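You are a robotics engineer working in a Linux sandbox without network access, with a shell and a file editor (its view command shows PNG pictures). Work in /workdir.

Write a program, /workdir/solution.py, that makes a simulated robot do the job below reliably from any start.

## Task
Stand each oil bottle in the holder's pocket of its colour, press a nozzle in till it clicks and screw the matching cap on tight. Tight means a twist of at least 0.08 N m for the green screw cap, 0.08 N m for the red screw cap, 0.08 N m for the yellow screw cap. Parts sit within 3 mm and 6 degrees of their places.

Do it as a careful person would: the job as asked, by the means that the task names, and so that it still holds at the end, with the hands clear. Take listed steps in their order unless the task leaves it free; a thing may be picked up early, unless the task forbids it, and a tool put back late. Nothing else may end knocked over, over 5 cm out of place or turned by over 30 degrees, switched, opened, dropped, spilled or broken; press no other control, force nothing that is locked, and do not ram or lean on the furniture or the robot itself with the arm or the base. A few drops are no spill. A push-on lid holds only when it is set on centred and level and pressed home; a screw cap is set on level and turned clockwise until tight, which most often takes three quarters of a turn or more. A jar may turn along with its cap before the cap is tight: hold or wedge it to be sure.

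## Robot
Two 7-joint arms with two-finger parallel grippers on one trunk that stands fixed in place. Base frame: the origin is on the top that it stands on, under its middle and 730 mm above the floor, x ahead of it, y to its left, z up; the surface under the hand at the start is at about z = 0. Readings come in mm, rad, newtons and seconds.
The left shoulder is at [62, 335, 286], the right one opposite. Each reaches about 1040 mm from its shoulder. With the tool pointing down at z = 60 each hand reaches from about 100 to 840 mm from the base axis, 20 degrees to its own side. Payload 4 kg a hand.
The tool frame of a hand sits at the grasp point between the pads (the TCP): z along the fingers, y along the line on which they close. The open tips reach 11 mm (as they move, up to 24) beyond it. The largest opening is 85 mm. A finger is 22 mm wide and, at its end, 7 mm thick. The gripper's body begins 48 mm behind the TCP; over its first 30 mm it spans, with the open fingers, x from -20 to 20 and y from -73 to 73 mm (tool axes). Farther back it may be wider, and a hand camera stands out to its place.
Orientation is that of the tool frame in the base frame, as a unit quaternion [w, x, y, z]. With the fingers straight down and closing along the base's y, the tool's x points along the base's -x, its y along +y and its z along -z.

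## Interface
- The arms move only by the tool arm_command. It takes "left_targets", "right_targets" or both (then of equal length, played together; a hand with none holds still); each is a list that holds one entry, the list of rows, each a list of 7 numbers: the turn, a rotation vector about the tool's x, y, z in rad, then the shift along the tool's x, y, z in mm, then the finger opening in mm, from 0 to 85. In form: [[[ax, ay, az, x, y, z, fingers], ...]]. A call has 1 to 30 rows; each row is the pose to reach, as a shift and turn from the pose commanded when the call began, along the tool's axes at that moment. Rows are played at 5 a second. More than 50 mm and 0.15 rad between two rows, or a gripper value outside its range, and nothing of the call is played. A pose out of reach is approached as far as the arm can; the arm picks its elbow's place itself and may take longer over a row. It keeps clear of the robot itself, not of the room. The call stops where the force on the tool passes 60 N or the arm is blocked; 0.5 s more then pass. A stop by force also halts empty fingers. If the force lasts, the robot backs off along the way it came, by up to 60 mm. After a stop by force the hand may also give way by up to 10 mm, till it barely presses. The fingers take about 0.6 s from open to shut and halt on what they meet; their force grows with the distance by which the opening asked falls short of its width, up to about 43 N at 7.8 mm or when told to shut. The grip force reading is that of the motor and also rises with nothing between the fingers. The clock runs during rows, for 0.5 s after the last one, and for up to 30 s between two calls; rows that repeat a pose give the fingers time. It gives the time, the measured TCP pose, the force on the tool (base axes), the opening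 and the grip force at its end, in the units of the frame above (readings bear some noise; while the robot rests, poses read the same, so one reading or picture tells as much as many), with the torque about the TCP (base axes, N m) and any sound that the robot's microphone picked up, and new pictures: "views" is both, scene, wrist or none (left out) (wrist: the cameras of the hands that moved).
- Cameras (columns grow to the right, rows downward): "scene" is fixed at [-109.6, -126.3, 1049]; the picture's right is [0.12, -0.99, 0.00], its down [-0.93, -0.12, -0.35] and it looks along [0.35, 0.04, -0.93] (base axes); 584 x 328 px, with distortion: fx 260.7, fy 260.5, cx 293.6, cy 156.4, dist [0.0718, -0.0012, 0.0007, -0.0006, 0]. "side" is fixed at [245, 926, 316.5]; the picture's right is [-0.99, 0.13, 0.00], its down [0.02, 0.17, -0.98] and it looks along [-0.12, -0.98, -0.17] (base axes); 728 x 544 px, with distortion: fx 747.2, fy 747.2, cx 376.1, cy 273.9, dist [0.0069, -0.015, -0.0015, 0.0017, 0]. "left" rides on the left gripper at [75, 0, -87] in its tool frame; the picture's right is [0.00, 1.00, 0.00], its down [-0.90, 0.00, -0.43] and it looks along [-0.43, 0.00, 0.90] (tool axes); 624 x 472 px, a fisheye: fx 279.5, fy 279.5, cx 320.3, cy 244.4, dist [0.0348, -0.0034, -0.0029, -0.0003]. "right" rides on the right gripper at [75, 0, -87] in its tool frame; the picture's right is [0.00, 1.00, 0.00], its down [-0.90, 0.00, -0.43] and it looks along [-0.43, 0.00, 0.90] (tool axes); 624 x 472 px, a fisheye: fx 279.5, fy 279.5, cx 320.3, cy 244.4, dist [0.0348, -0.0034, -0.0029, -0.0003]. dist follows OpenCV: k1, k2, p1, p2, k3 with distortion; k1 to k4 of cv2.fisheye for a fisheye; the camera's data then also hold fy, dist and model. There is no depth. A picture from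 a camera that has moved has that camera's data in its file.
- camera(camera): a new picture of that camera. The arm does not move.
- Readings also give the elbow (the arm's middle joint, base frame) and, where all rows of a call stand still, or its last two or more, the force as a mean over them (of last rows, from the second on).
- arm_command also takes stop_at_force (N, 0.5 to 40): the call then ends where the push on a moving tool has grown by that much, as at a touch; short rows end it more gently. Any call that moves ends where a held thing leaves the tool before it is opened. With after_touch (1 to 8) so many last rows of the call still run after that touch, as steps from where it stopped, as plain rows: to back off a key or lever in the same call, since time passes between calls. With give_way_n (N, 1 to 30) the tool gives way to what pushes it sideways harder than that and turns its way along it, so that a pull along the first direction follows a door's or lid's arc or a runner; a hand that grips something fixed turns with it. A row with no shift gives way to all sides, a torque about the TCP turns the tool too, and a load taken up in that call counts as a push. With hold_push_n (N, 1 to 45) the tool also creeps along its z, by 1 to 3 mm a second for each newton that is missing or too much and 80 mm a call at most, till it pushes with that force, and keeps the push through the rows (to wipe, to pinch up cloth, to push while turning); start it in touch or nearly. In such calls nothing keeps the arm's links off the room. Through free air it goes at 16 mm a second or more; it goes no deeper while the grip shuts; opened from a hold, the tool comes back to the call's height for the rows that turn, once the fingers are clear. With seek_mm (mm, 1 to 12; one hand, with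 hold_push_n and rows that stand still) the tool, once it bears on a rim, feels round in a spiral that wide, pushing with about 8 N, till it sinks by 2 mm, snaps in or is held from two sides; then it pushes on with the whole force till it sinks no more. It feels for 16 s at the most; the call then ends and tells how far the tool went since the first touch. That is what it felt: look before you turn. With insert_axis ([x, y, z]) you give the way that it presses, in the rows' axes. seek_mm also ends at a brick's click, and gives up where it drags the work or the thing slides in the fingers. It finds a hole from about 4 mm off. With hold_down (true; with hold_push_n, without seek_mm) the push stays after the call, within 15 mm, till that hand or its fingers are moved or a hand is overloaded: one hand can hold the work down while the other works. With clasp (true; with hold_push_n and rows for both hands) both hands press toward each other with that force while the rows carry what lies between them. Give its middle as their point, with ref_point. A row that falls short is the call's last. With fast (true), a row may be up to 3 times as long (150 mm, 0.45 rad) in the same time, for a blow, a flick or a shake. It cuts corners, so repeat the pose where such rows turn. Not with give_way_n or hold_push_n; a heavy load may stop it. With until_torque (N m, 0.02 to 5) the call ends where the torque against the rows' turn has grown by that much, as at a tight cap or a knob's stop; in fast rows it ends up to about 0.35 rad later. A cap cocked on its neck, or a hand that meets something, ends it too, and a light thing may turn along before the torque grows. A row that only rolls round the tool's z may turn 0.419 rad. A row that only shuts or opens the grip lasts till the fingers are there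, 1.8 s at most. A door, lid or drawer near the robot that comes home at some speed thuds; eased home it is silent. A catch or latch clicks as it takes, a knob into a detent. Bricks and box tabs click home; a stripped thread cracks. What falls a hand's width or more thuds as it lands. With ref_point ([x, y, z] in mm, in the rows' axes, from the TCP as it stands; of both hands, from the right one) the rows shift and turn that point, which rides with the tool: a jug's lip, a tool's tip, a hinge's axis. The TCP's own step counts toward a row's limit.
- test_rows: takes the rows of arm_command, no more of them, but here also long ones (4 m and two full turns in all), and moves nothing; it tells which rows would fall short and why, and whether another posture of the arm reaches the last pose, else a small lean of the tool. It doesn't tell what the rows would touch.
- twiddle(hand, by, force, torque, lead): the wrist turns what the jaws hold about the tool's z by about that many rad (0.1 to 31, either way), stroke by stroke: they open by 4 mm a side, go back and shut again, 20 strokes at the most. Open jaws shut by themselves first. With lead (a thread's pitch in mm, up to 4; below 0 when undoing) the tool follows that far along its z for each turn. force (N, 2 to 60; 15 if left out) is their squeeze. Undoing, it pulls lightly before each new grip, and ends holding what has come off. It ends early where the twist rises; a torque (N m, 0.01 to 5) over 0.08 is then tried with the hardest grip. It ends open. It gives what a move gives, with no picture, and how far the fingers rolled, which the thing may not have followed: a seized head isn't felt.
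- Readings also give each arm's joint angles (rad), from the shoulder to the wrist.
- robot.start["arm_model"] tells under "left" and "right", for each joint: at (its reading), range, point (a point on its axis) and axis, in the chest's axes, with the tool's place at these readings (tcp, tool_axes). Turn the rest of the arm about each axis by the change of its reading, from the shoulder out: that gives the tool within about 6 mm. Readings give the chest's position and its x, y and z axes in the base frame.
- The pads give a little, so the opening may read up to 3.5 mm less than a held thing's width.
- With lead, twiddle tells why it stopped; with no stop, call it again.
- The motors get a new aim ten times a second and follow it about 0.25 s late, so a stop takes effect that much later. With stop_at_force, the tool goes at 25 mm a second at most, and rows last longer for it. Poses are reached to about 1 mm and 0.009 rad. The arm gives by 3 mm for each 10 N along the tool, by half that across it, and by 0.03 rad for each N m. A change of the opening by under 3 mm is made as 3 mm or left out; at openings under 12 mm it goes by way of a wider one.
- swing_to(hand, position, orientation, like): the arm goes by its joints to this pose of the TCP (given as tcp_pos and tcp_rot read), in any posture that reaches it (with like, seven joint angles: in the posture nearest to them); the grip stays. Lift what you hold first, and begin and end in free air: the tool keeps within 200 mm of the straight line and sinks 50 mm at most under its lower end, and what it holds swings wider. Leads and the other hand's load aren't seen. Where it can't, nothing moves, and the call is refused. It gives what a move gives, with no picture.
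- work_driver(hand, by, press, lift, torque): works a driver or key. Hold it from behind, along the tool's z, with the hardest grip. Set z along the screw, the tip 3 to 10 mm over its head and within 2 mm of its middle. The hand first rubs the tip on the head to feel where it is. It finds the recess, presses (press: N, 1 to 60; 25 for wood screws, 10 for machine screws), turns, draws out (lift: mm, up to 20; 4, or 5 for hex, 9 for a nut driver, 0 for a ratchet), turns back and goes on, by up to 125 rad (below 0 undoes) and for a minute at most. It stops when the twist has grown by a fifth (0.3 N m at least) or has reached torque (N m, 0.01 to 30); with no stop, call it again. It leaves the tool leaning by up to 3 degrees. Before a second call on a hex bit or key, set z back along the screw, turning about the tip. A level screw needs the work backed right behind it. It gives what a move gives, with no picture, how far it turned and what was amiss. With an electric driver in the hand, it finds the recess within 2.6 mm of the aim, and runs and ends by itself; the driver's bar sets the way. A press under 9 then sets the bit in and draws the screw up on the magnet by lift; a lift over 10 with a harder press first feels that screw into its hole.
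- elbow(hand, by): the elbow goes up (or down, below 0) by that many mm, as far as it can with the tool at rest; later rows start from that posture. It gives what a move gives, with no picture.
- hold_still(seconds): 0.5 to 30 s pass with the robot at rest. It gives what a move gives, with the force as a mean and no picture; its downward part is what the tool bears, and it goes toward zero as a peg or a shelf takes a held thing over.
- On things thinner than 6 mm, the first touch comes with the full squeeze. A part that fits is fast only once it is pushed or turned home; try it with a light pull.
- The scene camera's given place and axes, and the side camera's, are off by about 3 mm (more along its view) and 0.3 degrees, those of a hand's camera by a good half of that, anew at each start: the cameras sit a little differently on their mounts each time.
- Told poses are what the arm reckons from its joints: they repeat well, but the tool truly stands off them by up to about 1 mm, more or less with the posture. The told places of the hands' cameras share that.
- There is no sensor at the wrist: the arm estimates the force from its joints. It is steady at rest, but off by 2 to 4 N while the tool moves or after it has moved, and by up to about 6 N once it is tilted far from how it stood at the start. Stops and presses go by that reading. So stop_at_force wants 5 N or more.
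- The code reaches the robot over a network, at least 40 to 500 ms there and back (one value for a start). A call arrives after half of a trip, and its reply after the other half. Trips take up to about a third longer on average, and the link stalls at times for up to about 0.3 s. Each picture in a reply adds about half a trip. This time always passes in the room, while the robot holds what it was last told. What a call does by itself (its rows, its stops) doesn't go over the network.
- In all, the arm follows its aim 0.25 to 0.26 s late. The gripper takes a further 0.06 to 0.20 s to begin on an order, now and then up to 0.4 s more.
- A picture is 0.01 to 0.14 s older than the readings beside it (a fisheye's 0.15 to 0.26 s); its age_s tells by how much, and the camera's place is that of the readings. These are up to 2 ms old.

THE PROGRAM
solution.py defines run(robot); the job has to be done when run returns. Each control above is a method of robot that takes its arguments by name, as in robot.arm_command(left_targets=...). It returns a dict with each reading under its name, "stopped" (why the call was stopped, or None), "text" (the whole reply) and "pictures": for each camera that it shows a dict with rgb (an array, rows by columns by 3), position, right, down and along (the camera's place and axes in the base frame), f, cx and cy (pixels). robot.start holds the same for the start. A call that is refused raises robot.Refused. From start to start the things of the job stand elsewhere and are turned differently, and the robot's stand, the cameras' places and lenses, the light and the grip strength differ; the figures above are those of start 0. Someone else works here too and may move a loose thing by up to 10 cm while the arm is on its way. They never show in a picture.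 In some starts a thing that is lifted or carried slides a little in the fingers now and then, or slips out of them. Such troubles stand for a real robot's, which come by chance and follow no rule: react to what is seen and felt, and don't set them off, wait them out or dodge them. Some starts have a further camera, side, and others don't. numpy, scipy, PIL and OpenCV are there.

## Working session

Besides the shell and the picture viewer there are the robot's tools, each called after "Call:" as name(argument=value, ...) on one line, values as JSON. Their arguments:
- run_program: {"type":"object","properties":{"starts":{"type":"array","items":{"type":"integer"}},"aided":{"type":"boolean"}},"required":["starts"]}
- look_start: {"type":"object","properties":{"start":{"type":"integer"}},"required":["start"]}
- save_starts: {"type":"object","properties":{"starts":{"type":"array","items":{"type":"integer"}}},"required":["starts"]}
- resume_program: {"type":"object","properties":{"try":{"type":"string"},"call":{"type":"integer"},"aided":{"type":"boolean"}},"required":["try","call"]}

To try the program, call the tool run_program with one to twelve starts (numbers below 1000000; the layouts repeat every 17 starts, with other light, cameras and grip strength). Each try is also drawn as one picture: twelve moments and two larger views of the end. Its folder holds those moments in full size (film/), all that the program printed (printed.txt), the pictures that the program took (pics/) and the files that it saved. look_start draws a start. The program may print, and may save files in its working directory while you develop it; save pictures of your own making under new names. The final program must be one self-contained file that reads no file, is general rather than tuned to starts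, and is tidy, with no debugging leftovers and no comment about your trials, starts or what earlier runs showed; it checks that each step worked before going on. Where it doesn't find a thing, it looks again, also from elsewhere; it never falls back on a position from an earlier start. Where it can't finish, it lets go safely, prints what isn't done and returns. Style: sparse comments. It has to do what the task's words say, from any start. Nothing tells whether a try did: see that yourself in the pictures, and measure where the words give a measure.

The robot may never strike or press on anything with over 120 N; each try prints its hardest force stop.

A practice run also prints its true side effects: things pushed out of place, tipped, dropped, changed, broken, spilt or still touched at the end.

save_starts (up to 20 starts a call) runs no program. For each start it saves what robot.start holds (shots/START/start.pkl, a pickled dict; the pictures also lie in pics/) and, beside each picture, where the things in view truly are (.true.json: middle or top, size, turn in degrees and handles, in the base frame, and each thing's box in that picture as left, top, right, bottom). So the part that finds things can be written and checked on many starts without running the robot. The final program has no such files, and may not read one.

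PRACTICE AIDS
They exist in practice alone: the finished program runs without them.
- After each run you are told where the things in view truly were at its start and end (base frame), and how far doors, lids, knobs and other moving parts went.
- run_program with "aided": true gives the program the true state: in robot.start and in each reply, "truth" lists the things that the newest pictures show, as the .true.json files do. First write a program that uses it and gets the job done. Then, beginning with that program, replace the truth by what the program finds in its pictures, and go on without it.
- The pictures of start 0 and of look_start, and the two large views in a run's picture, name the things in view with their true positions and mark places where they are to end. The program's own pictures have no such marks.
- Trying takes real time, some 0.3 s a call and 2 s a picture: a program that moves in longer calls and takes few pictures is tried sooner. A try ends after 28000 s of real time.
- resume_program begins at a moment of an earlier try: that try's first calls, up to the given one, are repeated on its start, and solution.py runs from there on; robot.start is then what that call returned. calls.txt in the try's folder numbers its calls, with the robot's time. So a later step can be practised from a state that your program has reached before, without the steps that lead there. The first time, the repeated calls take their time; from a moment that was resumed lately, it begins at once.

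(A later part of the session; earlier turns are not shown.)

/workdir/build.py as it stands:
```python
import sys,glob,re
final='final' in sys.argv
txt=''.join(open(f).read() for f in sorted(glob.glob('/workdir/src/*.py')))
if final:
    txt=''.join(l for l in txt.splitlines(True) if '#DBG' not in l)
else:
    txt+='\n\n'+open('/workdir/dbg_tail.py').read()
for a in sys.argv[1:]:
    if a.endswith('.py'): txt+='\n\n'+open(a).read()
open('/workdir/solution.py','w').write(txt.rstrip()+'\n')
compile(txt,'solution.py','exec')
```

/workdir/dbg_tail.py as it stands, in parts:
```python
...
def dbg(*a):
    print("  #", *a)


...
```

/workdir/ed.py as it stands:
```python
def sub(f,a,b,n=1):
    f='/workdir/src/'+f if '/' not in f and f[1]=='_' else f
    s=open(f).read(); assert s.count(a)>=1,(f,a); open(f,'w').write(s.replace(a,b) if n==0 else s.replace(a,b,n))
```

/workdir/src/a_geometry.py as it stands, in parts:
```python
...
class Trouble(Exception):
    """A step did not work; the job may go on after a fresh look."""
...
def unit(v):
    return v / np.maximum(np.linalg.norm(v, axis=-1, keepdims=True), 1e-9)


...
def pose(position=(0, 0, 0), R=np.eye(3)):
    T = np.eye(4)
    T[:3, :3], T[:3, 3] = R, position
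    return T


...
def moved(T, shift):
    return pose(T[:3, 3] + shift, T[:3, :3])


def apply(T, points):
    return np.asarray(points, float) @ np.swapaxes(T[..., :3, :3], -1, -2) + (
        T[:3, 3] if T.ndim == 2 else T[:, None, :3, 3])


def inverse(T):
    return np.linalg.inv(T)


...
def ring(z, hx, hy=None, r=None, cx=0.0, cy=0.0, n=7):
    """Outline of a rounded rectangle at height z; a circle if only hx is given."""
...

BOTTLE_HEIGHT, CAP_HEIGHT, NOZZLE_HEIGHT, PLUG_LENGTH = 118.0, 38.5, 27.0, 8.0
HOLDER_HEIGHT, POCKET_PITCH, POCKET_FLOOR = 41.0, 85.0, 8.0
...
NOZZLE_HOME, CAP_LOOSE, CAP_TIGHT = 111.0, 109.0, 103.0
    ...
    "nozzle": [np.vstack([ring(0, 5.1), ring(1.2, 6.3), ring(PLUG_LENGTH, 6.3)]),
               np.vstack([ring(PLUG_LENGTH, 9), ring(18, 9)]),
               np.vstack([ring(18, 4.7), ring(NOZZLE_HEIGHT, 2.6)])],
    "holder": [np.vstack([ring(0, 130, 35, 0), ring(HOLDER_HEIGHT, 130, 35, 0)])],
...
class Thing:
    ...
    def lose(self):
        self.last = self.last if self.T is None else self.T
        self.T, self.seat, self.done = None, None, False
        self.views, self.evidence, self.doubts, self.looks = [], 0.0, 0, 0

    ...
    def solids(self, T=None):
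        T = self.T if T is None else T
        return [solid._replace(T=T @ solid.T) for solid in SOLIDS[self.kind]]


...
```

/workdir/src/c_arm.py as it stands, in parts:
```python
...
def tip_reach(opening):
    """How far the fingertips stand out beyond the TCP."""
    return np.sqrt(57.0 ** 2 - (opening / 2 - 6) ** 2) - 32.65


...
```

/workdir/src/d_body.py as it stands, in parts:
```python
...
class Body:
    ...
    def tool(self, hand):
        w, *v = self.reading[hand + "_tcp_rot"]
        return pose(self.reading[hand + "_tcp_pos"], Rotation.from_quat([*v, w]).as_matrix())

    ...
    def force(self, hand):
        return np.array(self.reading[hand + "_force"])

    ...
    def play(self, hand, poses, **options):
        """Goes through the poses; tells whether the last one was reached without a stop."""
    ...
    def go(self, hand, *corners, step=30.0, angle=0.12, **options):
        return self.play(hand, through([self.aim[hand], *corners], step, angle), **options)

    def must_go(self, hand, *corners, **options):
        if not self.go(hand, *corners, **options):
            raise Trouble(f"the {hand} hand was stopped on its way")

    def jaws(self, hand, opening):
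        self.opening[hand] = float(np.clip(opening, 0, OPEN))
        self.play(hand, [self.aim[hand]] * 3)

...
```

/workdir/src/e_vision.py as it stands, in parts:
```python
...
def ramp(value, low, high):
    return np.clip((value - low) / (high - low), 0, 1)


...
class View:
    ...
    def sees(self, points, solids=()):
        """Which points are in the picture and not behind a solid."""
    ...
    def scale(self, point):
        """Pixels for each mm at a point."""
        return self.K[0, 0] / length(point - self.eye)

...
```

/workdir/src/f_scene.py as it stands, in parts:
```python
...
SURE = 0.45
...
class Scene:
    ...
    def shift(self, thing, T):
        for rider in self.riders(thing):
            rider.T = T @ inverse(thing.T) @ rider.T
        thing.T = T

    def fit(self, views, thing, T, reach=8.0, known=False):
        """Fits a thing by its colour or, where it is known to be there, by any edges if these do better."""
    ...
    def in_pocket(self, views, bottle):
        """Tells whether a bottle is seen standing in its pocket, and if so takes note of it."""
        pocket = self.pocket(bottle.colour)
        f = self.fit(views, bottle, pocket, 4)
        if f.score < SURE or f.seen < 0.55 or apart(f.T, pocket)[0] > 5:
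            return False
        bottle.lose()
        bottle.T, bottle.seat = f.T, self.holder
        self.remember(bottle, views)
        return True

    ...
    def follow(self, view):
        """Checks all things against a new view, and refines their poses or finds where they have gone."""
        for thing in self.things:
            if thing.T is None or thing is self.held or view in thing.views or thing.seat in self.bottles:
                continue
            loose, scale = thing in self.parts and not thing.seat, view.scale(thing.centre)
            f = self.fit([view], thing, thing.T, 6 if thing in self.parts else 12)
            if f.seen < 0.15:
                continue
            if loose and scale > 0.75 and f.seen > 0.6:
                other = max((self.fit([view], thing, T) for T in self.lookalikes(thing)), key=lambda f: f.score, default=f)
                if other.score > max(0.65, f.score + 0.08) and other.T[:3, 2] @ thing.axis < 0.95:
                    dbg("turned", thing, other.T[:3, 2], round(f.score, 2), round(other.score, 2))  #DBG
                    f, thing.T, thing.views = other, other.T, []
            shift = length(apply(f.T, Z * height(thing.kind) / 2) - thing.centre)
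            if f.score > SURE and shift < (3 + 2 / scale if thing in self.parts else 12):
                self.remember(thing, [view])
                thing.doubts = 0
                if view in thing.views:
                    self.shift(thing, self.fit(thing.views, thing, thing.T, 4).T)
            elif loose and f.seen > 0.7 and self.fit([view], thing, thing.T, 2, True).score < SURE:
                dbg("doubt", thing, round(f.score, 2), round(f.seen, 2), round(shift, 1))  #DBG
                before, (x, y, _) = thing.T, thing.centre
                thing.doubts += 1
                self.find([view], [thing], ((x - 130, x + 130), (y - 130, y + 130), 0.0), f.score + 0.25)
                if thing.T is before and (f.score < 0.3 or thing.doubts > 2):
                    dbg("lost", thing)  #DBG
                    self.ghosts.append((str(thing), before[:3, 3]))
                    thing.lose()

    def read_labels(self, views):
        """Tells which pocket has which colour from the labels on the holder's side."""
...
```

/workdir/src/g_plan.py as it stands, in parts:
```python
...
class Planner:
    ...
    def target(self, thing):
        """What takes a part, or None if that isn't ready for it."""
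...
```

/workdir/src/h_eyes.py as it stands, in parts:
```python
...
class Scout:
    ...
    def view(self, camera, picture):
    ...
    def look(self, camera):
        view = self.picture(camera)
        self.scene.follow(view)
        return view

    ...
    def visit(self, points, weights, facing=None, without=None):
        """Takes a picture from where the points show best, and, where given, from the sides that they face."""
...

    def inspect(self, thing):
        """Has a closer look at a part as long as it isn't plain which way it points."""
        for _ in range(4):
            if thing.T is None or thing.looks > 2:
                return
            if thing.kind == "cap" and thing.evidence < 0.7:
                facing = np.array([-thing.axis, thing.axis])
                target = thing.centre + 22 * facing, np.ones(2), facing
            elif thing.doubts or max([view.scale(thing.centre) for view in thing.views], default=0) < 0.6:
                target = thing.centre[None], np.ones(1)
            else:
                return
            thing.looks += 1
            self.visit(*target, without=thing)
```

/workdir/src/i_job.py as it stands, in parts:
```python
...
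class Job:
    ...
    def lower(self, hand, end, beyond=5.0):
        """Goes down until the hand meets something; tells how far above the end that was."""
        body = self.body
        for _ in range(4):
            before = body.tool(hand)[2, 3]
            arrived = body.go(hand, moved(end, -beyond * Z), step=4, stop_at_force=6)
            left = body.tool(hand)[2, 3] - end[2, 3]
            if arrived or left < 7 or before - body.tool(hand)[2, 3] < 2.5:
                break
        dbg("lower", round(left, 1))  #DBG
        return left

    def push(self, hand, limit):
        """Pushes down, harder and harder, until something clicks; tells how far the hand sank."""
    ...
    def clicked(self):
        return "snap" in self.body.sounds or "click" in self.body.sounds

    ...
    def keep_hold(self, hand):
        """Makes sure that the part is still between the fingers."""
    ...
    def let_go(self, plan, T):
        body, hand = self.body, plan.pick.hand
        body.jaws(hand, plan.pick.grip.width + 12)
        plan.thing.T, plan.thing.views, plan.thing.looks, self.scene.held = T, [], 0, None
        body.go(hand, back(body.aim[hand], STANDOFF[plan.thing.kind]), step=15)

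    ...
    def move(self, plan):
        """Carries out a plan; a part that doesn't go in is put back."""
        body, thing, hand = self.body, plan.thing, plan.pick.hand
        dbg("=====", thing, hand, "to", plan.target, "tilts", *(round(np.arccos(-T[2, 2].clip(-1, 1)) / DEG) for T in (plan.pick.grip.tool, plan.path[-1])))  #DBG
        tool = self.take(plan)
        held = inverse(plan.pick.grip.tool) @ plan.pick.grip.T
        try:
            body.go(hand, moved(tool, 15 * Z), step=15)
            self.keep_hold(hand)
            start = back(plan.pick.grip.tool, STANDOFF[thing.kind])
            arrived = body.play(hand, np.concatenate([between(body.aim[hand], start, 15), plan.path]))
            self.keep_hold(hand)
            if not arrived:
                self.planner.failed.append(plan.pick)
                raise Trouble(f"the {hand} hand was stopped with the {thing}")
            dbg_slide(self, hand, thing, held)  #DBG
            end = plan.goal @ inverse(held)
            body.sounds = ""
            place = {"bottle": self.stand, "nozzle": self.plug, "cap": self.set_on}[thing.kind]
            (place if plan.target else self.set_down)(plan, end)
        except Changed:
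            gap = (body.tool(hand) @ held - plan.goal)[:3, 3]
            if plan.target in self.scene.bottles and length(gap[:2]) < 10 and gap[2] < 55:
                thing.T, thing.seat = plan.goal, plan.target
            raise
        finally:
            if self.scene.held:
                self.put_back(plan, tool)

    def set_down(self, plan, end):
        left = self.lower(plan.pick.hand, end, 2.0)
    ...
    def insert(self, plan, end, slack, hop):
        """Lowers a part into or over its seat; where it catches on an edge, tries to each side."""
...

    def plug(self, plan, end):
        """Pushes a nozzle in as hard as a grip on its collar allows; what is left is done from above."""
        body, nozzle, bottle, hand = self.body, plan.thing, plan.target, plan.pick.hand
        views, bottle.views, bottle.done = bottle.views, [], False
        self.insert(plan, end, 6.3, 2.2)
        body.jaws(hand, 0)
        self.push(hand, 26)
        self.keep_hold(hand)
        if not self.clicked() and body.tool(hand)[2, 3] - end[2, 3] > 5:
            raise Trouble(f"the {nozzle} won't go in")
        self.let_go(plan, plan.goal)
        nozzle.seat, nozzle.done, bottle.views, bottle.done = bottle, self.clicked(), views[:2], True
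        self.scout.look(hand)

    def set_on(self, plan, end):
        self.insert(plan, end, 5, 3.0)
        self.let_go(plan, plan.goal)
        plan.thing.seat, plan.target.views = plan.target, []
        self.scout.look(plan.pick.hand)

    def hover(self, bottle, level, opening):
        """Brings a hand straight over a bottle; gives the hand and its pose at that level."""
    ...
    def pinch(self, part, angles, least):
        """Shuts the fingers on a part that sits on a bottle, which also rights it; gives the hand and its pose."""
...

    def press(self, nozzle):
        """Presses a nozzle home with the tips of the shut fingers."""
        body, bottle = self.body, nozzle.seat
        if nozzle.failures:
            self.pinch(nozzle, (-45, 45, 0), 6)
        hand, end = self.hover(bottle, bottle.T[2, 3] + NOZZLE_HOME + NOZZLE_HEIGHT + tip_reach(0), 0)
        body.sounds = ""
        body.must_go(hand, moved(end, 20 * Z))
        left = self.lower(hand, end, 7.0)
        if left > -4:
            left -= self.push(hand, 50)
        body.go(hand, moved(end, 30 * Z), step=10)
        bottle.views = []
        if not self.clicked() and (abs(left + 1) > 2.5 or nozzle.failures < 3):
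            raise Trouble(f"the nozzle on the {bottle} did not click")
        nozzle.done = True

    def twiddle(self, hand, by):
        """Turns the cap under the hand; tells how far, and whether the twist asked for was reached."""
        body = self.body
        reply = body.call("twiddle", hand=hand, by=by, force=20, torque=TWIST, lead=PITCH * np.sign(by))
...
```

```bash
cd /workdir && python3 - <<'E'
from ed import sub
s=open('src/i_job.py').read()
def cut(name,nxt,new):
    global s
    a=s.index(f'    def {name}('); b=s.index(f'    def {nxt}('); s=s[:a]+new+s[b:]
cut('push','clicked','''    def push(self, hand, limit, least=-np.inf):
        """Pushes straight down, harder and harder, until something clicks; tells how far the hand sank."""
        body = self.body
        start, rest = body.tool(hand), body.force(hand)[2]
        for _ in range(22):
            if body.force(hand)[2] - rest > (least if self.clicked() else limit):
                break
            drift = (body.tool(hand) - start)[:3, 3] * (1, 1, 0)
            if not body.play(hand, [moved(body.aim[hand], -2.2 * Z - 0.7 * drift)] * 3):
                break
        sunk = start[2, 3] - body.tool(hand)[2, 3]
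        body.go(hand, pose(body.tool(hand)[:3, 3], start[:3, :3]))
        dbg("push", round(sunk, 1), self.clicked())  #DBG
        return sunk

''')
cut('plug','hover','''    def plug(self, plan, end):
        """Pushes a nozzle in as hard as a grip on its collar allows; the rest is done from above."""
        body, nozzle, hand = self.body, plan.thing, plan.pick.hand
        self.insert(plan, end, 6.3, 2.2)
        body.jaws(hand, 0)
        self.push(hand, 24)
        self.keep_hold(hand)
        if not self.clicked() and body.tool(hand)[2, 3] - end[2, 3] > 5.3:
            raise Trouble(f"the {nozzle} won't go in")
        self.let_go(plan, plan.goal)
        nozzle.seat, nozzle.clicked = plan.target, self.clicked()
        self.scout.look(hand)

    def set_on(self, plan, end):
        self.insert(plan, end, 5, 3.0)
        self.let_go(plan, plan.goal)
        plan.thing.seat = plan.target
        self.scout.look(plan.pick.hand)

''')
cut('press','twiddle','''    def press(self, nozzle):
        """Presses a nozzle home and square, with a fingertip on its collar to each side of the spout."""
        body, bottle, opening = self.body, nozzle.seat, 11
        hand, end = self.hover(bottle, bottle.T[2, 3] + NOZZLE_HOME + COLLAR_TOP + tip_reach(opening), opening)
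        body.sounds = ""
        body.must_go(hand, moved(end, 28 * Z))
        touch = self.lower(hand, end, 7.0)
        left = touch - self.push(hand, 50, 32) if -4 < touch < 7 else touch
        body.go(hand, moved(end, 35 * Z), step=10)
        nozzle.clicked |= self.clicked()
        if touch <= -4:
            nozzle.lose()
            raise Trouble(f"the nozzle is not on the {bottle}")
        if sum([nozzle.clicked, abs(left + 0.7) < 2.2, nozzle.failures >= 3]) < 2:
            bottle.views = []
            self.pinch(nozzle, (-45, 45, 0), 6)
            raise Trouble(f"the nozzle on the {bottle} is not yet home")
        nozzle.done = True

''')
s=s.replace('''                thing.T, thing.seat = plan.goal, plan.target
            raise
''','''                thing.T, thing.seat = plan.goal, plan.target
            raise
        except Trouble:
            if plan.target in self.scene.bottles:
                plan.target.views, plan.target.done = [], False
            raise
''')
open('src/i_job.py','w').write(s)
sub('a_geometry.py','''BOTTLE_HEIGHT, CAP_HEIGHT, NOZZLE_HEIGHT, PLUG_LENGTH = 118.0, 38.5, 27.0, 8.0''','''BOTTLE_HEIGHT, CAP_HEIGHT = 118.0, 38.5
PLUG_LENGTH, COLLAR_TOP, NOZZLE_HEIGHT = 8.0, 18.0, 27.0''')
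sub('a_geometry.py','ring(18, 9)]','ring(COLLAR_TOP, 9)]')
sub('a_geometry.py','ring(18, 4.7)','ring(COLLAR_TOP, 4.7)')
sub('a_geometry.py','self.T, self.seat, self.done = None, None, False','self.T, self.seat, self.done, self.clicked = None, None, False, False')
sub('f_scene.py','''            rider.T = T @ inverse(thing.T) @ rider.T
''','''            rider.T = pose(np.append(T[:2, 3], rider.T[2, 3]), rider.T[:3, :3])
''')
sub('f_scene.py','''        bottle.T, bottle.seat = f.T, self.holder
''','''        bottle.seat = self.holder
        self.shift(bottle, f.T)
''')
sub('f_scene.py','''            if f.seen < 0.15:
                continue
''','''            if f.seen < 0.15 or thing.seat and min(f.score, scale, 1.5 * unit(view.eye - thing.centre)[2]) < 0.6:
                continue
''')
sub('f_scene.py','''                if view in thing.views:
                    self.shift(thing, self.fit(thing.views, thing, thing.T, 4).T)
''','''                joint = self.fit(thing.views, thing, thing.T, 4) if view in thing.views else None
                if joint and joint.score > SURE:
                    self.shift(thing, joint.T)
''')
s=open('src/h_eyes.py').read()
a=s.index('        for _ in range(4):\n            if scene.holder.T'); b=s.index('    def inspect(')
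s=s[:a]+'''        for _ in range(9 * (scene.holder.T is not None)):
            scene.read_labels(views)
            if scene.pockets:
                break
            sides = np.array([(x, y, 20) for x in (-POCKET_PITCH, 0, POCKET_PITCH) for y in (-38, 38)])
            points, facing = apply(scene.holder.T, sides), np.sign(sides[:, 1:2]) * scene.holder.T[:3, 1]
            shown = sum(v.sees(points, scene.solids()) * v.scale(points) * ramp((unit(v.eye - points) * facing).sum(1), 0, 1)
                        for v in views)
            near = (facing * points).sum(1) < 0
            views.append(self.visit(points, (1 + near) / (0.3 + shown), facing))

'''+s[b:]
open('src/h_eyes.py','w').write(s)
E
python3 build.py; grep -B32 "red cap won't" runs/020_start82/out.txt | grep -v "^  \." | cut -c1-120 | tail -16; grep -h -B12 "missed the" runs/020_start58/out.txt runs/020_start81/out.txt | cut -c1-160
```

```text
  # lower 17.5
  # lower 16.3
  # lower 17.6
  # lower 16.8
  # lower 17.0
  # lower 16.5
  # lower 1.3
  # lower 10.8
the red cap won't go in; trying again
  .[76] t192.8 swing_to right  p[299.6, 110.1, 194.6] tilt0 F[-0.3, 0.0, -0.8] w85.1/0.0 dq 0.01  
  # ===== white nozzle right to green bottle tilts 20 70
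  .[79] t207.1 swing_to right  p[384.5, 262.3, 210.1] tilt20 F[-1.2, -0.6, -2.4] w85.1/0.1 dq 0.04  
  .[82] t212.9 arm_command right  p[385.1, 262.9, 80.3] tilt20 F[-0.2, -1.2, -1.4] w35.6/0.1  
  # close white nozzle 0.95 1.0 [-0.  0.  0.] [ 0. -0.  0.]
  .[85] t216.4 arm_command right  p[384.8, 262.5, 80.0] tilt20 F[-0.3, -1.2, -1.8] w35.6/0.0  
  .[86] t219.5 arm_command right {'stop_at_force': 8} p[375.4, 278.9, 28.0] tilt20 F[2.2, -1.7, -0.3] w35.6/0.1  
  .[87] t221.3 arm_command right  p[375.2, 278.9, 27.8] tilt20 F[1.6, -1.9, -0.8] w14.8/0.1  
  .[88] t222.7 arm_command right  p[375.2, 278.9, 27.8] tilt20 F[1.6, -1.8, -0.8] w11.5/0.1  
  # width 11.5 18.0
  .[89] t224.4 arm_command right  p[375.2, 278.9, 27.8] tilt20 F[1.6, -1.9, -0.8] w35.6/0.2  
  .[90] t226.1 arm_command right  p[384.4, 262.4, 79.8] tilt20 F[-0.1, 0.2, -0.9] w35.6/0.1  
the right hand missed the white nozzle; trying again
--
  # ===== yellow cap right to yellow bottle tilts 25 70
  .[303] t669.7 swing_to right  p[178.7, 106.6, 211.8] tilt12 F[0.5, 0.6, 0.4] w0.0/22.0 dq 0.02  
  .[304] t671.8 swing_to right  p[83.7, -78.5, 215.6] tilt25 F[1.7, 0.3, 1.6] w0.0/22.8 dq 0.05  
  .[307] t675.6 arm_command right  p[83.5, -79.1, 82.0] tilt25 F[0.6, 0.0, 1.0] w46.3/0.1  
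  # close yellow cap 0.89 1.0 [-0.5 -0.6  0. ] [-0.5 -1.2  0. ]
  .[310] t677.6 arm_command right  p[83.4, -80.0, 82.0] tilt25 F[0.7, -0.4, 0.7] w46.3/0.1  
  .[311] t680.4 arm_command right {'stop_at_force': 8} p[66.0, -94.6, 32.4] tilt25 F[1.1, 0.3, 1.9] w46.3/0.1  
  .[312] t681.8 arm_command right  p[66.0, -94.5, 32.4] tilt25 F[1.3, 0.3, 2.1] w25.7/0.0  
  .[313] t682.9 arm_command right  p[66.0, -94.5, 32.4] tilt25 F[1.3, 0.4, 2.1] w21.6/0.2  
  # width 21.6 28.0
  .[314] t684.3 arm_command right  p[66.0, -94.5, 32.3] tilt25 F[1.3, 0.4, 2.0] w46.3/0.0  
  .[315] t685.7 arm_command right  p[84.4, -80.3, 82.3] tilt25 F[-0.3, -0.2, 0.5] w46.3/0.1  
the right hand missed the yellow cap; trying again
```

```bash
cd /workdir && ls && wc -l src/*.py solution.py
```

```text
build.py
dbg_tail.py
dv.py
e1.py
ed.py
endcheck.py
exp1.py
exp2.py
exp3.py
exp_drop.py
exp_press.py
exp_survey.py
explib.py
h1.py
jumps.py
lg.py
mont.py
o1.txt
o2.txt
pics
pv.py
replay.py
rg.py
runs
shots
slides.py
solution.py
src
start0
t_any.py
t_b.py
t_cal.py
t_cal2.py
t_cal3.py
t_click.py
t_corner.py
t_dim.py
t_end.py
t_end2.py
t_end3.py
t_fall.py
t_find.py
t_fix.py
t_low.py
t_noz.py
t_plan.py
t_plug.py
t_q.py
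t_seat.py
t_square.py
t_stage.py
t_tilt.py
tr.py
v
vv.py
   226 src/a_geometry.py
   175 src/c_arm.py
   165 src/d_body.py
   319 src/e_vision.py
   214 src/f_scene.py
   313 src/g_plan.py
   172 src/h_eyes.py
   456 src/i_job.py
  2107 solution.py
  4147 total
```

```bash
cd /workdir && cat src/i_job.py
```

```text
# ---------------------------------------------------------------- the job

TWIST, PITCH = 0.2, 3.0
PATIENCE = 10


class Job:
    def __init__(self, robot):
        self.body = Body(robot)
        self.scene = Scene(MAST[:1] + [solid for arm in self.body.arms.values() for solid in arm.column])
        self.planner = Planner(self.body, self.scene)
        self.scout = Scout(self.body, self.scene, self.planner)

    def lower(self, hand, end, beyond=5.0):
        """Goes down until the hand meets something; tells how far above the end that was."""
        body = self.body
        for _ in range(4):
            before = body.tool(hand)[2, 3]
            arrived = body.go(hand, moved(end, -beyond * Z), step=4, stop_at_force=6)
            left = body.tool(hand)[2, 3] - end[2, 3]
            if arrived or left < 7 or before - body.tool(hand)[2, 3] < 2.5:
                break
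        dbg("lower", round(left, 1))  #DBG
        return left

    def push(self, hand, limit, least=-np.inf):
        """Pushes straight down, harder and harder, until something clicks; tells how far the hand sank."""
        body = self.body
        start, rest = body.tool(hand), body.force(hand)[2]
        for _ in range(22):
            if body.force(hand)[2] - rest > (least if self.clicked() else limit):
                break
            drift = (body.tool(hand) - start)[:3, 3] * (1, 1, 0)
            if not body.play(hand, [moved(body.aim[hand], -2.2 * Z - 0.7 * drift)] * 3):
                break
        sunk = start[2, 3] - body.tool(hand)[2, 3]
        body.go(hand, pose(body.tool(hand)[:3, 3], start[:3, :3]))
        dbg("push", round(sunk, 1), self.clicked())  #DBG
        return sunk

    def clicked(self):
        return "snap" in self.body.sounds or "click" in self.body.sounds

    def holds(self, hand):
        return self.body.width(hand) > max(self.body.opening[hand] + 0.7, 5)

    def keep_hold(self, hand):
        """Makes sure that the part is still between the fingers."""
        thing = self.scene.held
        if not self.holds(hand):
            thing.T, self.scene.held = self.body.tool(hand), None
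            thing.lose()
            self.body.call("hold_still", seconds=3.0)
            raise Changed(f"the {thing} slipped out of the {hand} hand")

    def let_go(self, plan, T):
        body, hand = self.body, plan.pick.hand
        body.jaws(hand, plan.pick.grip.width + 12)
        plan.thing.T, plan.thing.views, plan.thing.looks, self.scene.held = T, [], 0, None
        body.go(hand, back(body.aim[hand], STANDOFF[plan.thing.kind]), step=15)

    def reach(self, plan):
        """Brings the open fingers round a part, looking twice on the way; gives the hand's pose there."""
        body, scene, scout = self.body, self.scene, self.scout
        thing, pick = plan.thing, plan.pick
        hand, standoff, planned = pick.hand, STANDOFF[thing.kind], thing.T
        places = {part: part.centre for part in scene.parts if part.T is not None}

        def corrected():
            for part, place in places.items():
                if part.T is None or length(part.centre - place) > 8 or part is thing and apart(part.T, planned)[1] > 0.3:
                    raise Changed(f"the {part} is not as it was")
            return thing.T @ inverse(planned) @ pick.grip.tool

        scout.travel(hand, pick.q)
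        scout.look(hand)
        tool = corrected()
        body.opening[hand] = pick.opening
        path = through([body.aim[hand], pick.high, back(tool, standoff)], 30)
        if not body.can_follow(hand, np.concatenate([path, through([path[-1], tool, path[-1]]), plan.path])):
            self.planner.failed.append(pick)
            raise Changed(f"the {hand} arm can't make that move")
        if not body.play(hand, path):
            raise Trouble(f"the {hand} hand was stopped on its way")
        view = scout.look(hand)
        corrected()
        close = scene.fit([view], thing, thing.T, 3, True)
        dbg("close", thing, round(close.score, 2), round(close.seen, 2), (close.T - thing.T)[:3, 3].round(1), (close.T - planned)[:3, 3].round(1))  #DBG
        if close.score > SURE and close.seen > 0.4:
            ray = unit(thing.centre - view.eye)
            unsure = (apply(close.T, Z * height(thing.kind) / 2) - thing.centre) @ ray
            thing.T = moved(close.T, -unsure * ray * (1, 1, 0))
        tool = corrected()
        body.must_go(hand, back(tool, standoff))
        for _ in range(2):
            if body.go(hand, tool, step=5, stop_at_force=8) or apart(body.tool(hand), tool)[0] < 2.5:
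                return tool
        body.go(hand, back(tool, standoff), step=15)
        thing.lose()
        raise Trouble(f"the {hand} hand did not get to the {thing}")

    def take(self, plan):
        """Grips a part, no harder than it takes to carry it; gives the hand's pose."""
        body, thing, pick = self.body, plan.thing, plan.pick
        hand, width = pick.hand, pick.grip.width
        try:
            tool = self.reach(plan)
            least = width - 3 if plan.target else min(0.6 * width, 16)
            for opening in np.arange(width - 3, least - 3.6, -3.5):
                body.jaws(hand, opening)
                if body.width(hand) > opening + 1.8:
                    break
            dbg("width", body.width(hand), width)  #DBG
            if not self.holds(hand) or plan.target and abs(body.width(hand) - width) > 3.5:
                body.jaws(hand, pick.opening)
                body.go(hand, back(tool, STANDOFF[thing.kind]), step=15)
                thing.lose()
                raise Trouble(f"the {hand} hand missed the {thing}")
        except Trouble as trouble:
            if not isinstance(trouble, Changed):
                self.planner.failed.append(pick)
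            raise
        self.scene.held = thing
        return tool

    def put_back(self, plan, tool):
        """Takes a part back the way it came and leaves it where it lay."""
        body, hand = self.body, plan.pick.hand
        self.keep_hold(hand)
        to_hover = (plan.path[-1] - body.aim[hand])[:3, 3]
        if length(to_hover[:2]) < 12 and to_hover[2] > 1:
            body.go(hand, moved(body.aim[hand], to_hover * Z), step=10)
        trail = [back(tool, STANDOFF[plan.thing.kind]), *plan.path]
        nearest = min(range(len(trail)), key=lambda k: np.dot(apart(trail[k], body.aim[hand]), (1, 200)))
        body.go(hand, *trail[nearest::-1], step=20)
        self.keep_hold(hand)
        self.lower(hand, moved(tool, 10 * Z), 0.0)
        self.lower(hand, pose(np.append(body.aim[hand][:2, 3], tool[2, 3]), tool[:3, :3]), 1.0)
        self.let_go(plan, plan.thing.T)
        self.scout.look(hand)

    def move(self, plan):
        """Carries out a plan; a part that doesn't go in is put back."""
        body, thing, hand = self.body, plan.thing, plan.pick.hand
        dbg("=====", thing, hand, "to", plan.target, "tilts", *(round(np.arccos(-T[2, 2].clip(-1, 1)) / DEG) for T in (plan.pick.grip.tool, plan.path[-1])))  #DBG
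        tool = self.take(plan)
        held = inverse(plan.pick.grip.tool) @ plan.pick.grip.T
        try:
            body.go(hand, moved(tool, 15 * Z), step=15)
            self.keep_hold(hand)
            start = back(plan.pick.grip.tool, STANDOFF[thing.kind])
            arrived = body.play(hand, np.concatenate([between(body.aim[hand], start, 15), plan.path]))
            self.keep_hold(hand)
            if not arrived:
                self.planner.failed.append(plan.pick)
                raise Trouble(f"the {hand} hand was stopped with the {thing}")
            dbg_slide(self, hand, thing, held)  #DBG
            end = plan.goal @ inverse(held)
            body.sounds = ""
            place = {"bottle": self.stand, "nozzle": self.plug, "cap": self.set_on}[thing.kind]
            (place if plan.target else self.set_down)(plan, end)
        except Changed:
            gap = (body.tool(hand) @ held - plan.goal)[:3, 3]
            if plan.target in self.scene.bottles and length(gap[:2]) < 10 and gap[2] < 55:
                thing.T, thing.seat = plan.goal, plan.target
            raise
        except Trouble:
            if plan.target in self.scene.bottles:
                plan.target.views, plan.target.done = [], False
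            raise
        finally:
            if self.scene.held:
                self.put_back(plan, tool)

    def set_down(self, plan, end):
        left = self.lower(plan.pick.hand, end, 2.0)
        self.keep_hold(plan.pick.hand)
        if left > (SLIDE + 5 if plan.thing.kind == "bottle" else 8):
            self.planner.taken.append(plan.goal[:3, 3])
            raise Trouble(f"something is in the way of the {plan.thing}")
        self.let_go(plan, plan.goal)
        self.scout.look(plan.pick.hand)

    def probe(self, plan, end, side):
        """Lowers a part a little to one side of its seat; tells how far above the seat it stops."""
        body, thing, hand = self.body, plan.thing, plan.pick.hand
        goal = moved(end, side)
        if length((goal - body.aim[hand])[:2, 3]) > 1:
            clear = moved(body.aim[hand], 4 * Z)
            body.must_go(hand, clear, moved(goal, Z * (clear - goal)[2, 3]))
        left = self.lower(hand, goal)
        self.keep_hold(hand)
        if left < -4:
            raise Trouble(f"the {thing} missed the {plan.target}")
        if thing.kind == "cap" and left > 25:
            thing.T, thing.evidence = thing.T @ pose(Z * CAP_HEIGHT, turn(np.pi * Y)), 1.0
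            raise Trouble(f"the {thing} is upside down")
        return left

    def insert(self, plan, end, slack, hop):
        """Lowers a part into or over its seat; where it catches on an edge, tries to each side."""
        sides, levels = [0 * Z] + [hop * heading(a * DEG) for a in (0, 180, 60, 240, 120, 300)], []
        for side in sides:
            levels.append(self.probe(plan, end, side))
            if levels[-1] < slack:
                return
        best = int(np.argmin(levels)) if min(levels) < levels[0] - 0.8 else 0
        if levels[best] > slack + 3 or self.probe(plan, end, sides[best]) > slack + 3:
            raise Trouble(f"the {plan.thing} won't go in")

    def stand(self, plan, end):
        self.insert(plan, end, SLIDE + 5, 3.0)
        self.let_go(plan, plan.goal)
        plan.thing.seat = plan.target
        self.scout.look(plan.pick.hand)

    def plug(self, plan, end):
        """Pushes a nozzle in as hard as a grip on its collar allows; the rest is done from above."""
        body, nozzle, hand = self.body, plan.thing, plan.pick.hand
        self.insert(plan, end, 6.3, 2.2)
        body.jaws(hand, 0)
        self.push(hand, 24)
        self.keep_hold(hand)
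        if not self.clicked() and body.tool(hand)[2, 3] - end[2, 3] > 5.3:
            raise Trouble(f"the {nozzle} won't go in")
        self.let_go(plan, plan.goal)
        nozzle.seat, nozzle.clicked = plan.target, self.clicked()
        self.scout.look(hand)

    def set_on(self, plan, end):
        self.insert(plan, end, 5, 3.0)
        self.let_go(plan, plan.goal)
        plan.thing.seat = plan.target
        self.scout.look(plan.pick.hand)

    def hover(self, bottle, level, opening):
        """Brings a hand straight over a bottle; gives the hand and its pose at that level."""
        body = self.body
        hand, q = self.planner.from_above(bottle, level, opening)
        self.scout.travel(hand, q)
        if body.opening[hand] < 40:
            body.jaws(hand, 45)
        self.scout.look(hand)
        body.jaws(hand, opening)
        return hand, pose(np.append(bottle.centre[:2], level), body.aim[hand][:3, :3])

    def confirm(self, bottle):
        """Makes sure from above that a bottle stands upright in its pocket."""
        top = apply(bottle.T, [BOTTLE_HEIGHT * Z])
        for look in range(4):
            if any(unit(view.eye - top[0])[2] > 0.7 and view.scale(top[0]) > 0.8 for view in bottle.views):
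                break
            if look < 3:
                self.scout.visit(top, np.ones(1), Z, bottle)
        if not bottle.views or length(bottle.T[:3, 3] - self.scene.pocket(bottle.colour)[:3, 3]) > 7:
            bottle.lose()
            raise Trouble(f"the {bottle} is not in its pocket")
        bottle.done = True

    def pinch(self, part, angles, least):
        """Shuts the fingers on a part that sits on a bottle, which also rights it; gives the hand and its pose."""
        body, bottle = self.body, part.seat
        hand, grip = self.hover(bottle, bottle.T[2, 3] + CAP_LOOSE + CAP_HEIGHT, 44)
        body.must_go(hand, moved(grip, 32 * Z))
        if self.lower(hand, grip, 0.0) > 4:
            raise Trouble(f"the fingers don't pass the {part}")
        for angle in angles:
            body.go(hand, grip @ pose(R=turn(angle * DEG * Z)))
            body.jaws(hand, 0)
            width = body.width(hand)
            body.jaws(hand, 38)
            dbg("pinch", width)  #DBG
        if width < least:
            part.lose()
            raise Trouble(f"the {part} is not on the {bottle}")
        return hand, grip

    def press(self, nozzle):
        """Presses a nozzle home and square, with a fingertip on its collar to each side of the spout."""
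        body, bottle, opening = self.body, nozzle.seat, 11
        hand, end = self.hover(bottle, bottle.T[2, 3] + NOZZLE_HOME + COLLAR_TOP + tip_reach(opening), opening)
        body.sounds = ""
        body.must_go(hand, moved(end, 28 * Z))
        touch = self.lower(hand, end, 7.0)
        left = touch - self.push(hand, 50, 32) if -4 < touch < 7 else touch
        body.go(hand, moved(end, 35 * Z), step=10)
        nozzle.clicked |= self.clicked()
        if touch <= -4:
            nozzle.lose()
            raise Trouble(f"the nozzle is not on the {bottle}")
        if sum([nozzle.clicked, abs(left + 0.7) < 2.2, nozzle.failures >= 3]) < 2:
            bottle.views = []
            self.pinch(nozzle, (-45, 45, 0), 6)
            raise Trouble(f"the nozzle on the {bottle} is not yet home")
        nozzle.done = True

    def twiddle(self, hand, by):
        """Turns the cap under the hand; tells how far, and whether the twist asked for was reached."""
        body = self.body
        reply = body.call("twiddle", hand=hand, by=by, force=20, torque=TWIST, lead=PITCH * np.sign(by))
        body.aim[hand], body.opening[hand] = body.tool(hand), body.width(hand)
        return abs(reply["fingers rolled"]), "torque asked" in (reply["stopped"] or "")

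    def screw(self, cap):
        """Turns a cap until it is tight, then feels whether it has gone all the way down."""
        body, bottle = self.body, cap.seat
        hand, grip = self.pinch(cap, (0,), 23)
        tight = False
        for by in (14, 3, 3, 3):
            rolled, stopped = self.twiddle(hand, by)
            tight = stopped and rolled < 0.8
            if tight:
                break
        touch = pose(np.append(grip[:2, 3], bottle.T[2, 3] + CAP_TIGHT + CAP_HEIGHT + tip_reach(0)), body.aim[hand][:3, :3])
        body.must_go(hand, moved(touch, 16 * Z), step=15)
        body.jaws(hand, 0)
        proud = self.lower(hand, touch)
        body.go(hand, moved(touch, 25 * Z), step=10)
        if not tight or abs(proud) > 2.5:
            raise Trouble(f"the {cap} is not yet tight")
        cap.T, cap.done = bottle.T @ pose(CAP_TIGHT * Z), True

    def look_again(self):
        """Finds whatever has gone missing."""
        scene, scout = self.scene, self.scout
        scout.rise(self.planner.last_hand or HANDS[0])
        views = [scout.look(self.planner.last_hand or HANDS[0])]
        scene.find(views)
        if scene.missing():
            scout.park()
            scout.search(views + [scout.picture("scene")])
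        for thing in scene.missing():
            thing.absent = True

    def choose(self, parts):
        """A plan that takes one of the parts home or, failing that, makes this easier."""
        planner, scene = self.planner, self.scene
        for part in parts:
            plan = planner.home(part, planner.target(part))
            if plan:
                return plan
        for part in parts:
            plan = planner.aside(part, lambda thing: planner.home(thing, planner.target(thing)))
            if plan:
                return plan
        for part in parts:
            near = [other for other in scene.parts if other is not part and other.T is not None and not other.seat]
            for other in sorted(near, key=lambda other: length(other.centre - part.centre))[:3]:
                plan = planner.aside(other, lambda _: planner.picks(part, False)) if length(other.centre - part.centre) < 130 else None
                if plan:
                    return plan

    def clear_holder(self):
        """Moves away parts that would be out of reach once the bottles stand in the holder."""
        scene, planner = self.scene, self.planner
        future = [s for bottle in scene.bottles for s in bottle.solids(scene.pocket(bottle.colour))]
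        future += [s for cap in scene.caps for s in cap.solids(scene.pocket(cap.colour) @ pose(CAP_TIGHT * Z))]

        def handy(part):
            scene.expected = future
            try:
                return any(planner.approach(part, pick)[0] for pick in planner.picks(part, False)[:6] if pick.cost < 9)
            finally:
                scene.expected = []

        for part in scene.nozzles + scene.caps:
            if part.T is not None and part.failures < 3 and clearance(part.centre[None, None], 0, future, 150)[0] < 110:
                if not handy(part):
                    plan = planner.aside(part, handy)
                    if plan:
                        self.part = part
                        self.move(plan)
                        return True
        return False

    def advance(self):
        """Does the next thing that needs doing; tells whether there was one."""
        scene, planner = self.scene, self.planner
        if scene.missing():
            self.look_again()
        if not any(bottle.seat for bottle in scene.bottles):
            for part in scene.nozzles + scene.caps:
                self.scout.inspect(part)
            if scene.missing() or self.clear_holder():
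                return True
        for group, finish in ((scene.bottles, self.confirm), (scene.nozzles, self.press), (scene.caps, self.screw)):
            parts = [p for p in group if not p.done and p.T is not None and p.failures < PATIENCE]
            parts = sorted((p for p in parts if p.seat or planner.target(p)), key=lambda p: (not p.seat, p.failures))
            if not parts:
                continue
            self.part = parts[0]
            if parts[0].seat:
                finish(parts[0])
                return True
            for part in parts:
                self.scout.inspect(part)
            if not scene.missing():
                plan = self.choose(parts)
                if plan is None:
                    parts[0].lose()
                    parts[0].failures += 2
                    planner.failed.clear()
                    raise Trouble(f"no way to take the {parts[0]}")
                self.part = plan.thing
                self.move(plan)
            return True
        return False

    def work(self):
        scene = self.scene
        self.scout.survey()
        for thing in scene.missing():
            thing.absent = True
        if scene.pockets is None:
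            raise Trouble("the holder and its labels were not found")
        searches = 2
        for _ in range(150):
            self.part = None
            try:
                if self.advance():
                    continue
                if not searches or not any(part.absent for part in scene.parts):
                    return
                searches -= 1
                for part in scene.parts:
                    part.absent = False
            except Exception as trouble:
                print(f"{trouble}; trying again")
                dbg_crash() if not isinstance(trouble, Trouble) else 0  #DBG
                if self.part:
                    self.part.failures += 0.25 if isinstance(trouble, Changed) else 1

    def unfinished(self):
        scene = self.scene
        for bottle in scene.bottles:
            done = {part.kind for part in scene.riders(bottle) + [bottle] if part.done}
            for kind, step in (("bottle", "is not in its pocket"), ("nozzle", "has no nozzle clicked in"),
                               ("cap", "has no cap screwed tight")):
                if kind not in done:
                    yield f"the {bottle} {step}"


def run(robot):
    job = Job(robot)
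    dbg_begin(job)  #DBG
    for step in (job.work, job.scout.park):
        try:
            step()
        except Exception as trouble:
            print(trouble)
            dbg_crash() if not isinstance(trouble, Trouble) else 0  #DBG
    left = list(job.unfinished())
    print("Not done: " + "; ".join(left) if left else "All three bottles are in place, plugged and capped.")
    dbg_end(job)  #DBG
```

```bash
cd /workdir && cat dbg_tail.py build.py && python3 build.py && python3 -c "import ast;ast.parse(open('solution.py').read())" && grep -n "truth" src/*.py
```

```text
import pickle as _pickle, time as _time
_DBG = {"log": [], "n": 0, "t0": _time.time()}


def dbg_call(body, name, arguments, r):
    _DBG["n"] += 1
    hand = arguments.get("hand") or next((h for h in HANDS if h + "_targets" in arguments), None)
    opts = {k: v for k, v in arguments.items() if not k.endswith("_targets") and k not in ("hand", "position", "orientation", "like")}
    extra = {k: v for k, v in r.items() if not k.startswith(("left_", "right_", "chest", "stopped")) and k not in ("text", "t", "truth", "pictures") and "joints allow" not in k}
    if hand and name != 'camera':
        more = ""
        if name == "swing_to":
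            more = f" dq {np.abs(body.joints(hand) - arguments['like']).max():.2f}"
        T = body.tool(hand)
        print(f"  .[{_DBG['n']}] t{r['t']} {name} {hand} {opts or ''} p{r[hand + '_tcp_pos']} tilt{np.degrees(np.arccos(np.clip(-T[2, 2], -1, 1))):.0f} F{r[hand + '_force']} w{r[hand + '_gripper_width']}/{r[hand + '_gripper_force']}{more} {(r['stopped'] or '')[:70]} {extra or ''}")
    _DBG["log"].append({k: v for k, v in (body.reading | {"pictures": {}} | r).items() if k != "text" and k != "arm_model"} | {"call": name, "hand": hand})


def dbg(*a):
    print("  #", *a)


def dbg_save(start):
    for r in [start] + _DBG["log"]:
        for p in r.get("pictures", {}).values():
            if "rgb" in p and not isinstance(p["rgb"], bytes):
                p["rgb"] = cv2.imencode(".png", p["rgb"])[1].tobytes()
    _pickle.dump([start] + _DBG["log"], open("log.pkl", "wb"))


import sys as _sys, traceback as _tb
_NAMES = {"amla": "green", "hibiscus": "red", "sesame": "yellow"}


def dbg_begin(job):
    _DBG["out"], _DBG["start"] = _sys.stdout, dict(job.body.robot.start)
    _sys.stdout = open("out.txt", "w", buffering=1)
    np.set_printoptions(suppress=True, precision=2)


def dbg_crash():
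    _tb.print_exc(file=_sys.stdout)


def dbg_truth(body, thing, near):
    ts = [t for t in body.reading.get("truth") or [] if thing.kind in t["name"] and "stand" not in t["name"]
          and thing.colour in (t["name"].split()[0], _NAMES.get(t["name"].split()[0]))]
    return min(ts, key=lambda t: length(t["centre"] - near), default=None)


def dbg_slide(job, hand, thing, held):
    tool, c0 = job.body.tool(hand), apply(held, Z * height(thing.kind) / 2)
    t = dbg_truth(job.body, thing, apply(tool, c0))
    if t and thing.kind != "bottle":
        b = min((b for b in job.body.reading["truth"] if "bottle" in b["name"]), key=lambda b: length(np.subtract(b["centre"], t["centre"])[:2]), default=None)
        if b: dbg("off", thing.kind, *np.subtract(t["centre"], b["centre"])[:2])
    if t: dbg("hand", thing, "-", f"TRUE {(apply(inverse(tool), t['centre']) - c0).round(1)} tilt {t['tilt']} (expected {np.arccos(np.clip((tool @ held)[2, 2], -1, 1)) / DEG:.0f})")


def dbg_end(job):
    _sys.stdout.close()
    _sys.stdout = _DBG["out"]
    dbg_save(_DBG["start"])
    lines = [l.strip() for l in open("out.txt") if not l.startswith("  ")]
    print(" | ".join(lines)[-600:], f"| real {_time.time() - _DBG['t0']:.0f}")
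import sys,glob,re
final='final' in sys.argv
txt=''.join(open(f).read() for f in sorted(glob.glob('/workdir/src/*.py')))
if final:
    txt=''.join(l for l in txt.splitlines(True) if '#DBG' not in l)
else:
    txt+='\n\n'+open('/workdir/dbg_tail.py').read()
for a in sys.argv[1:]:
    if a.endswith('.py'): txt+='\n\n'+open(a).read()
open('/workdir/solution.py','w').write(txt.rstrip()+'\n')
compile(txt,'solution.py','exec')
```

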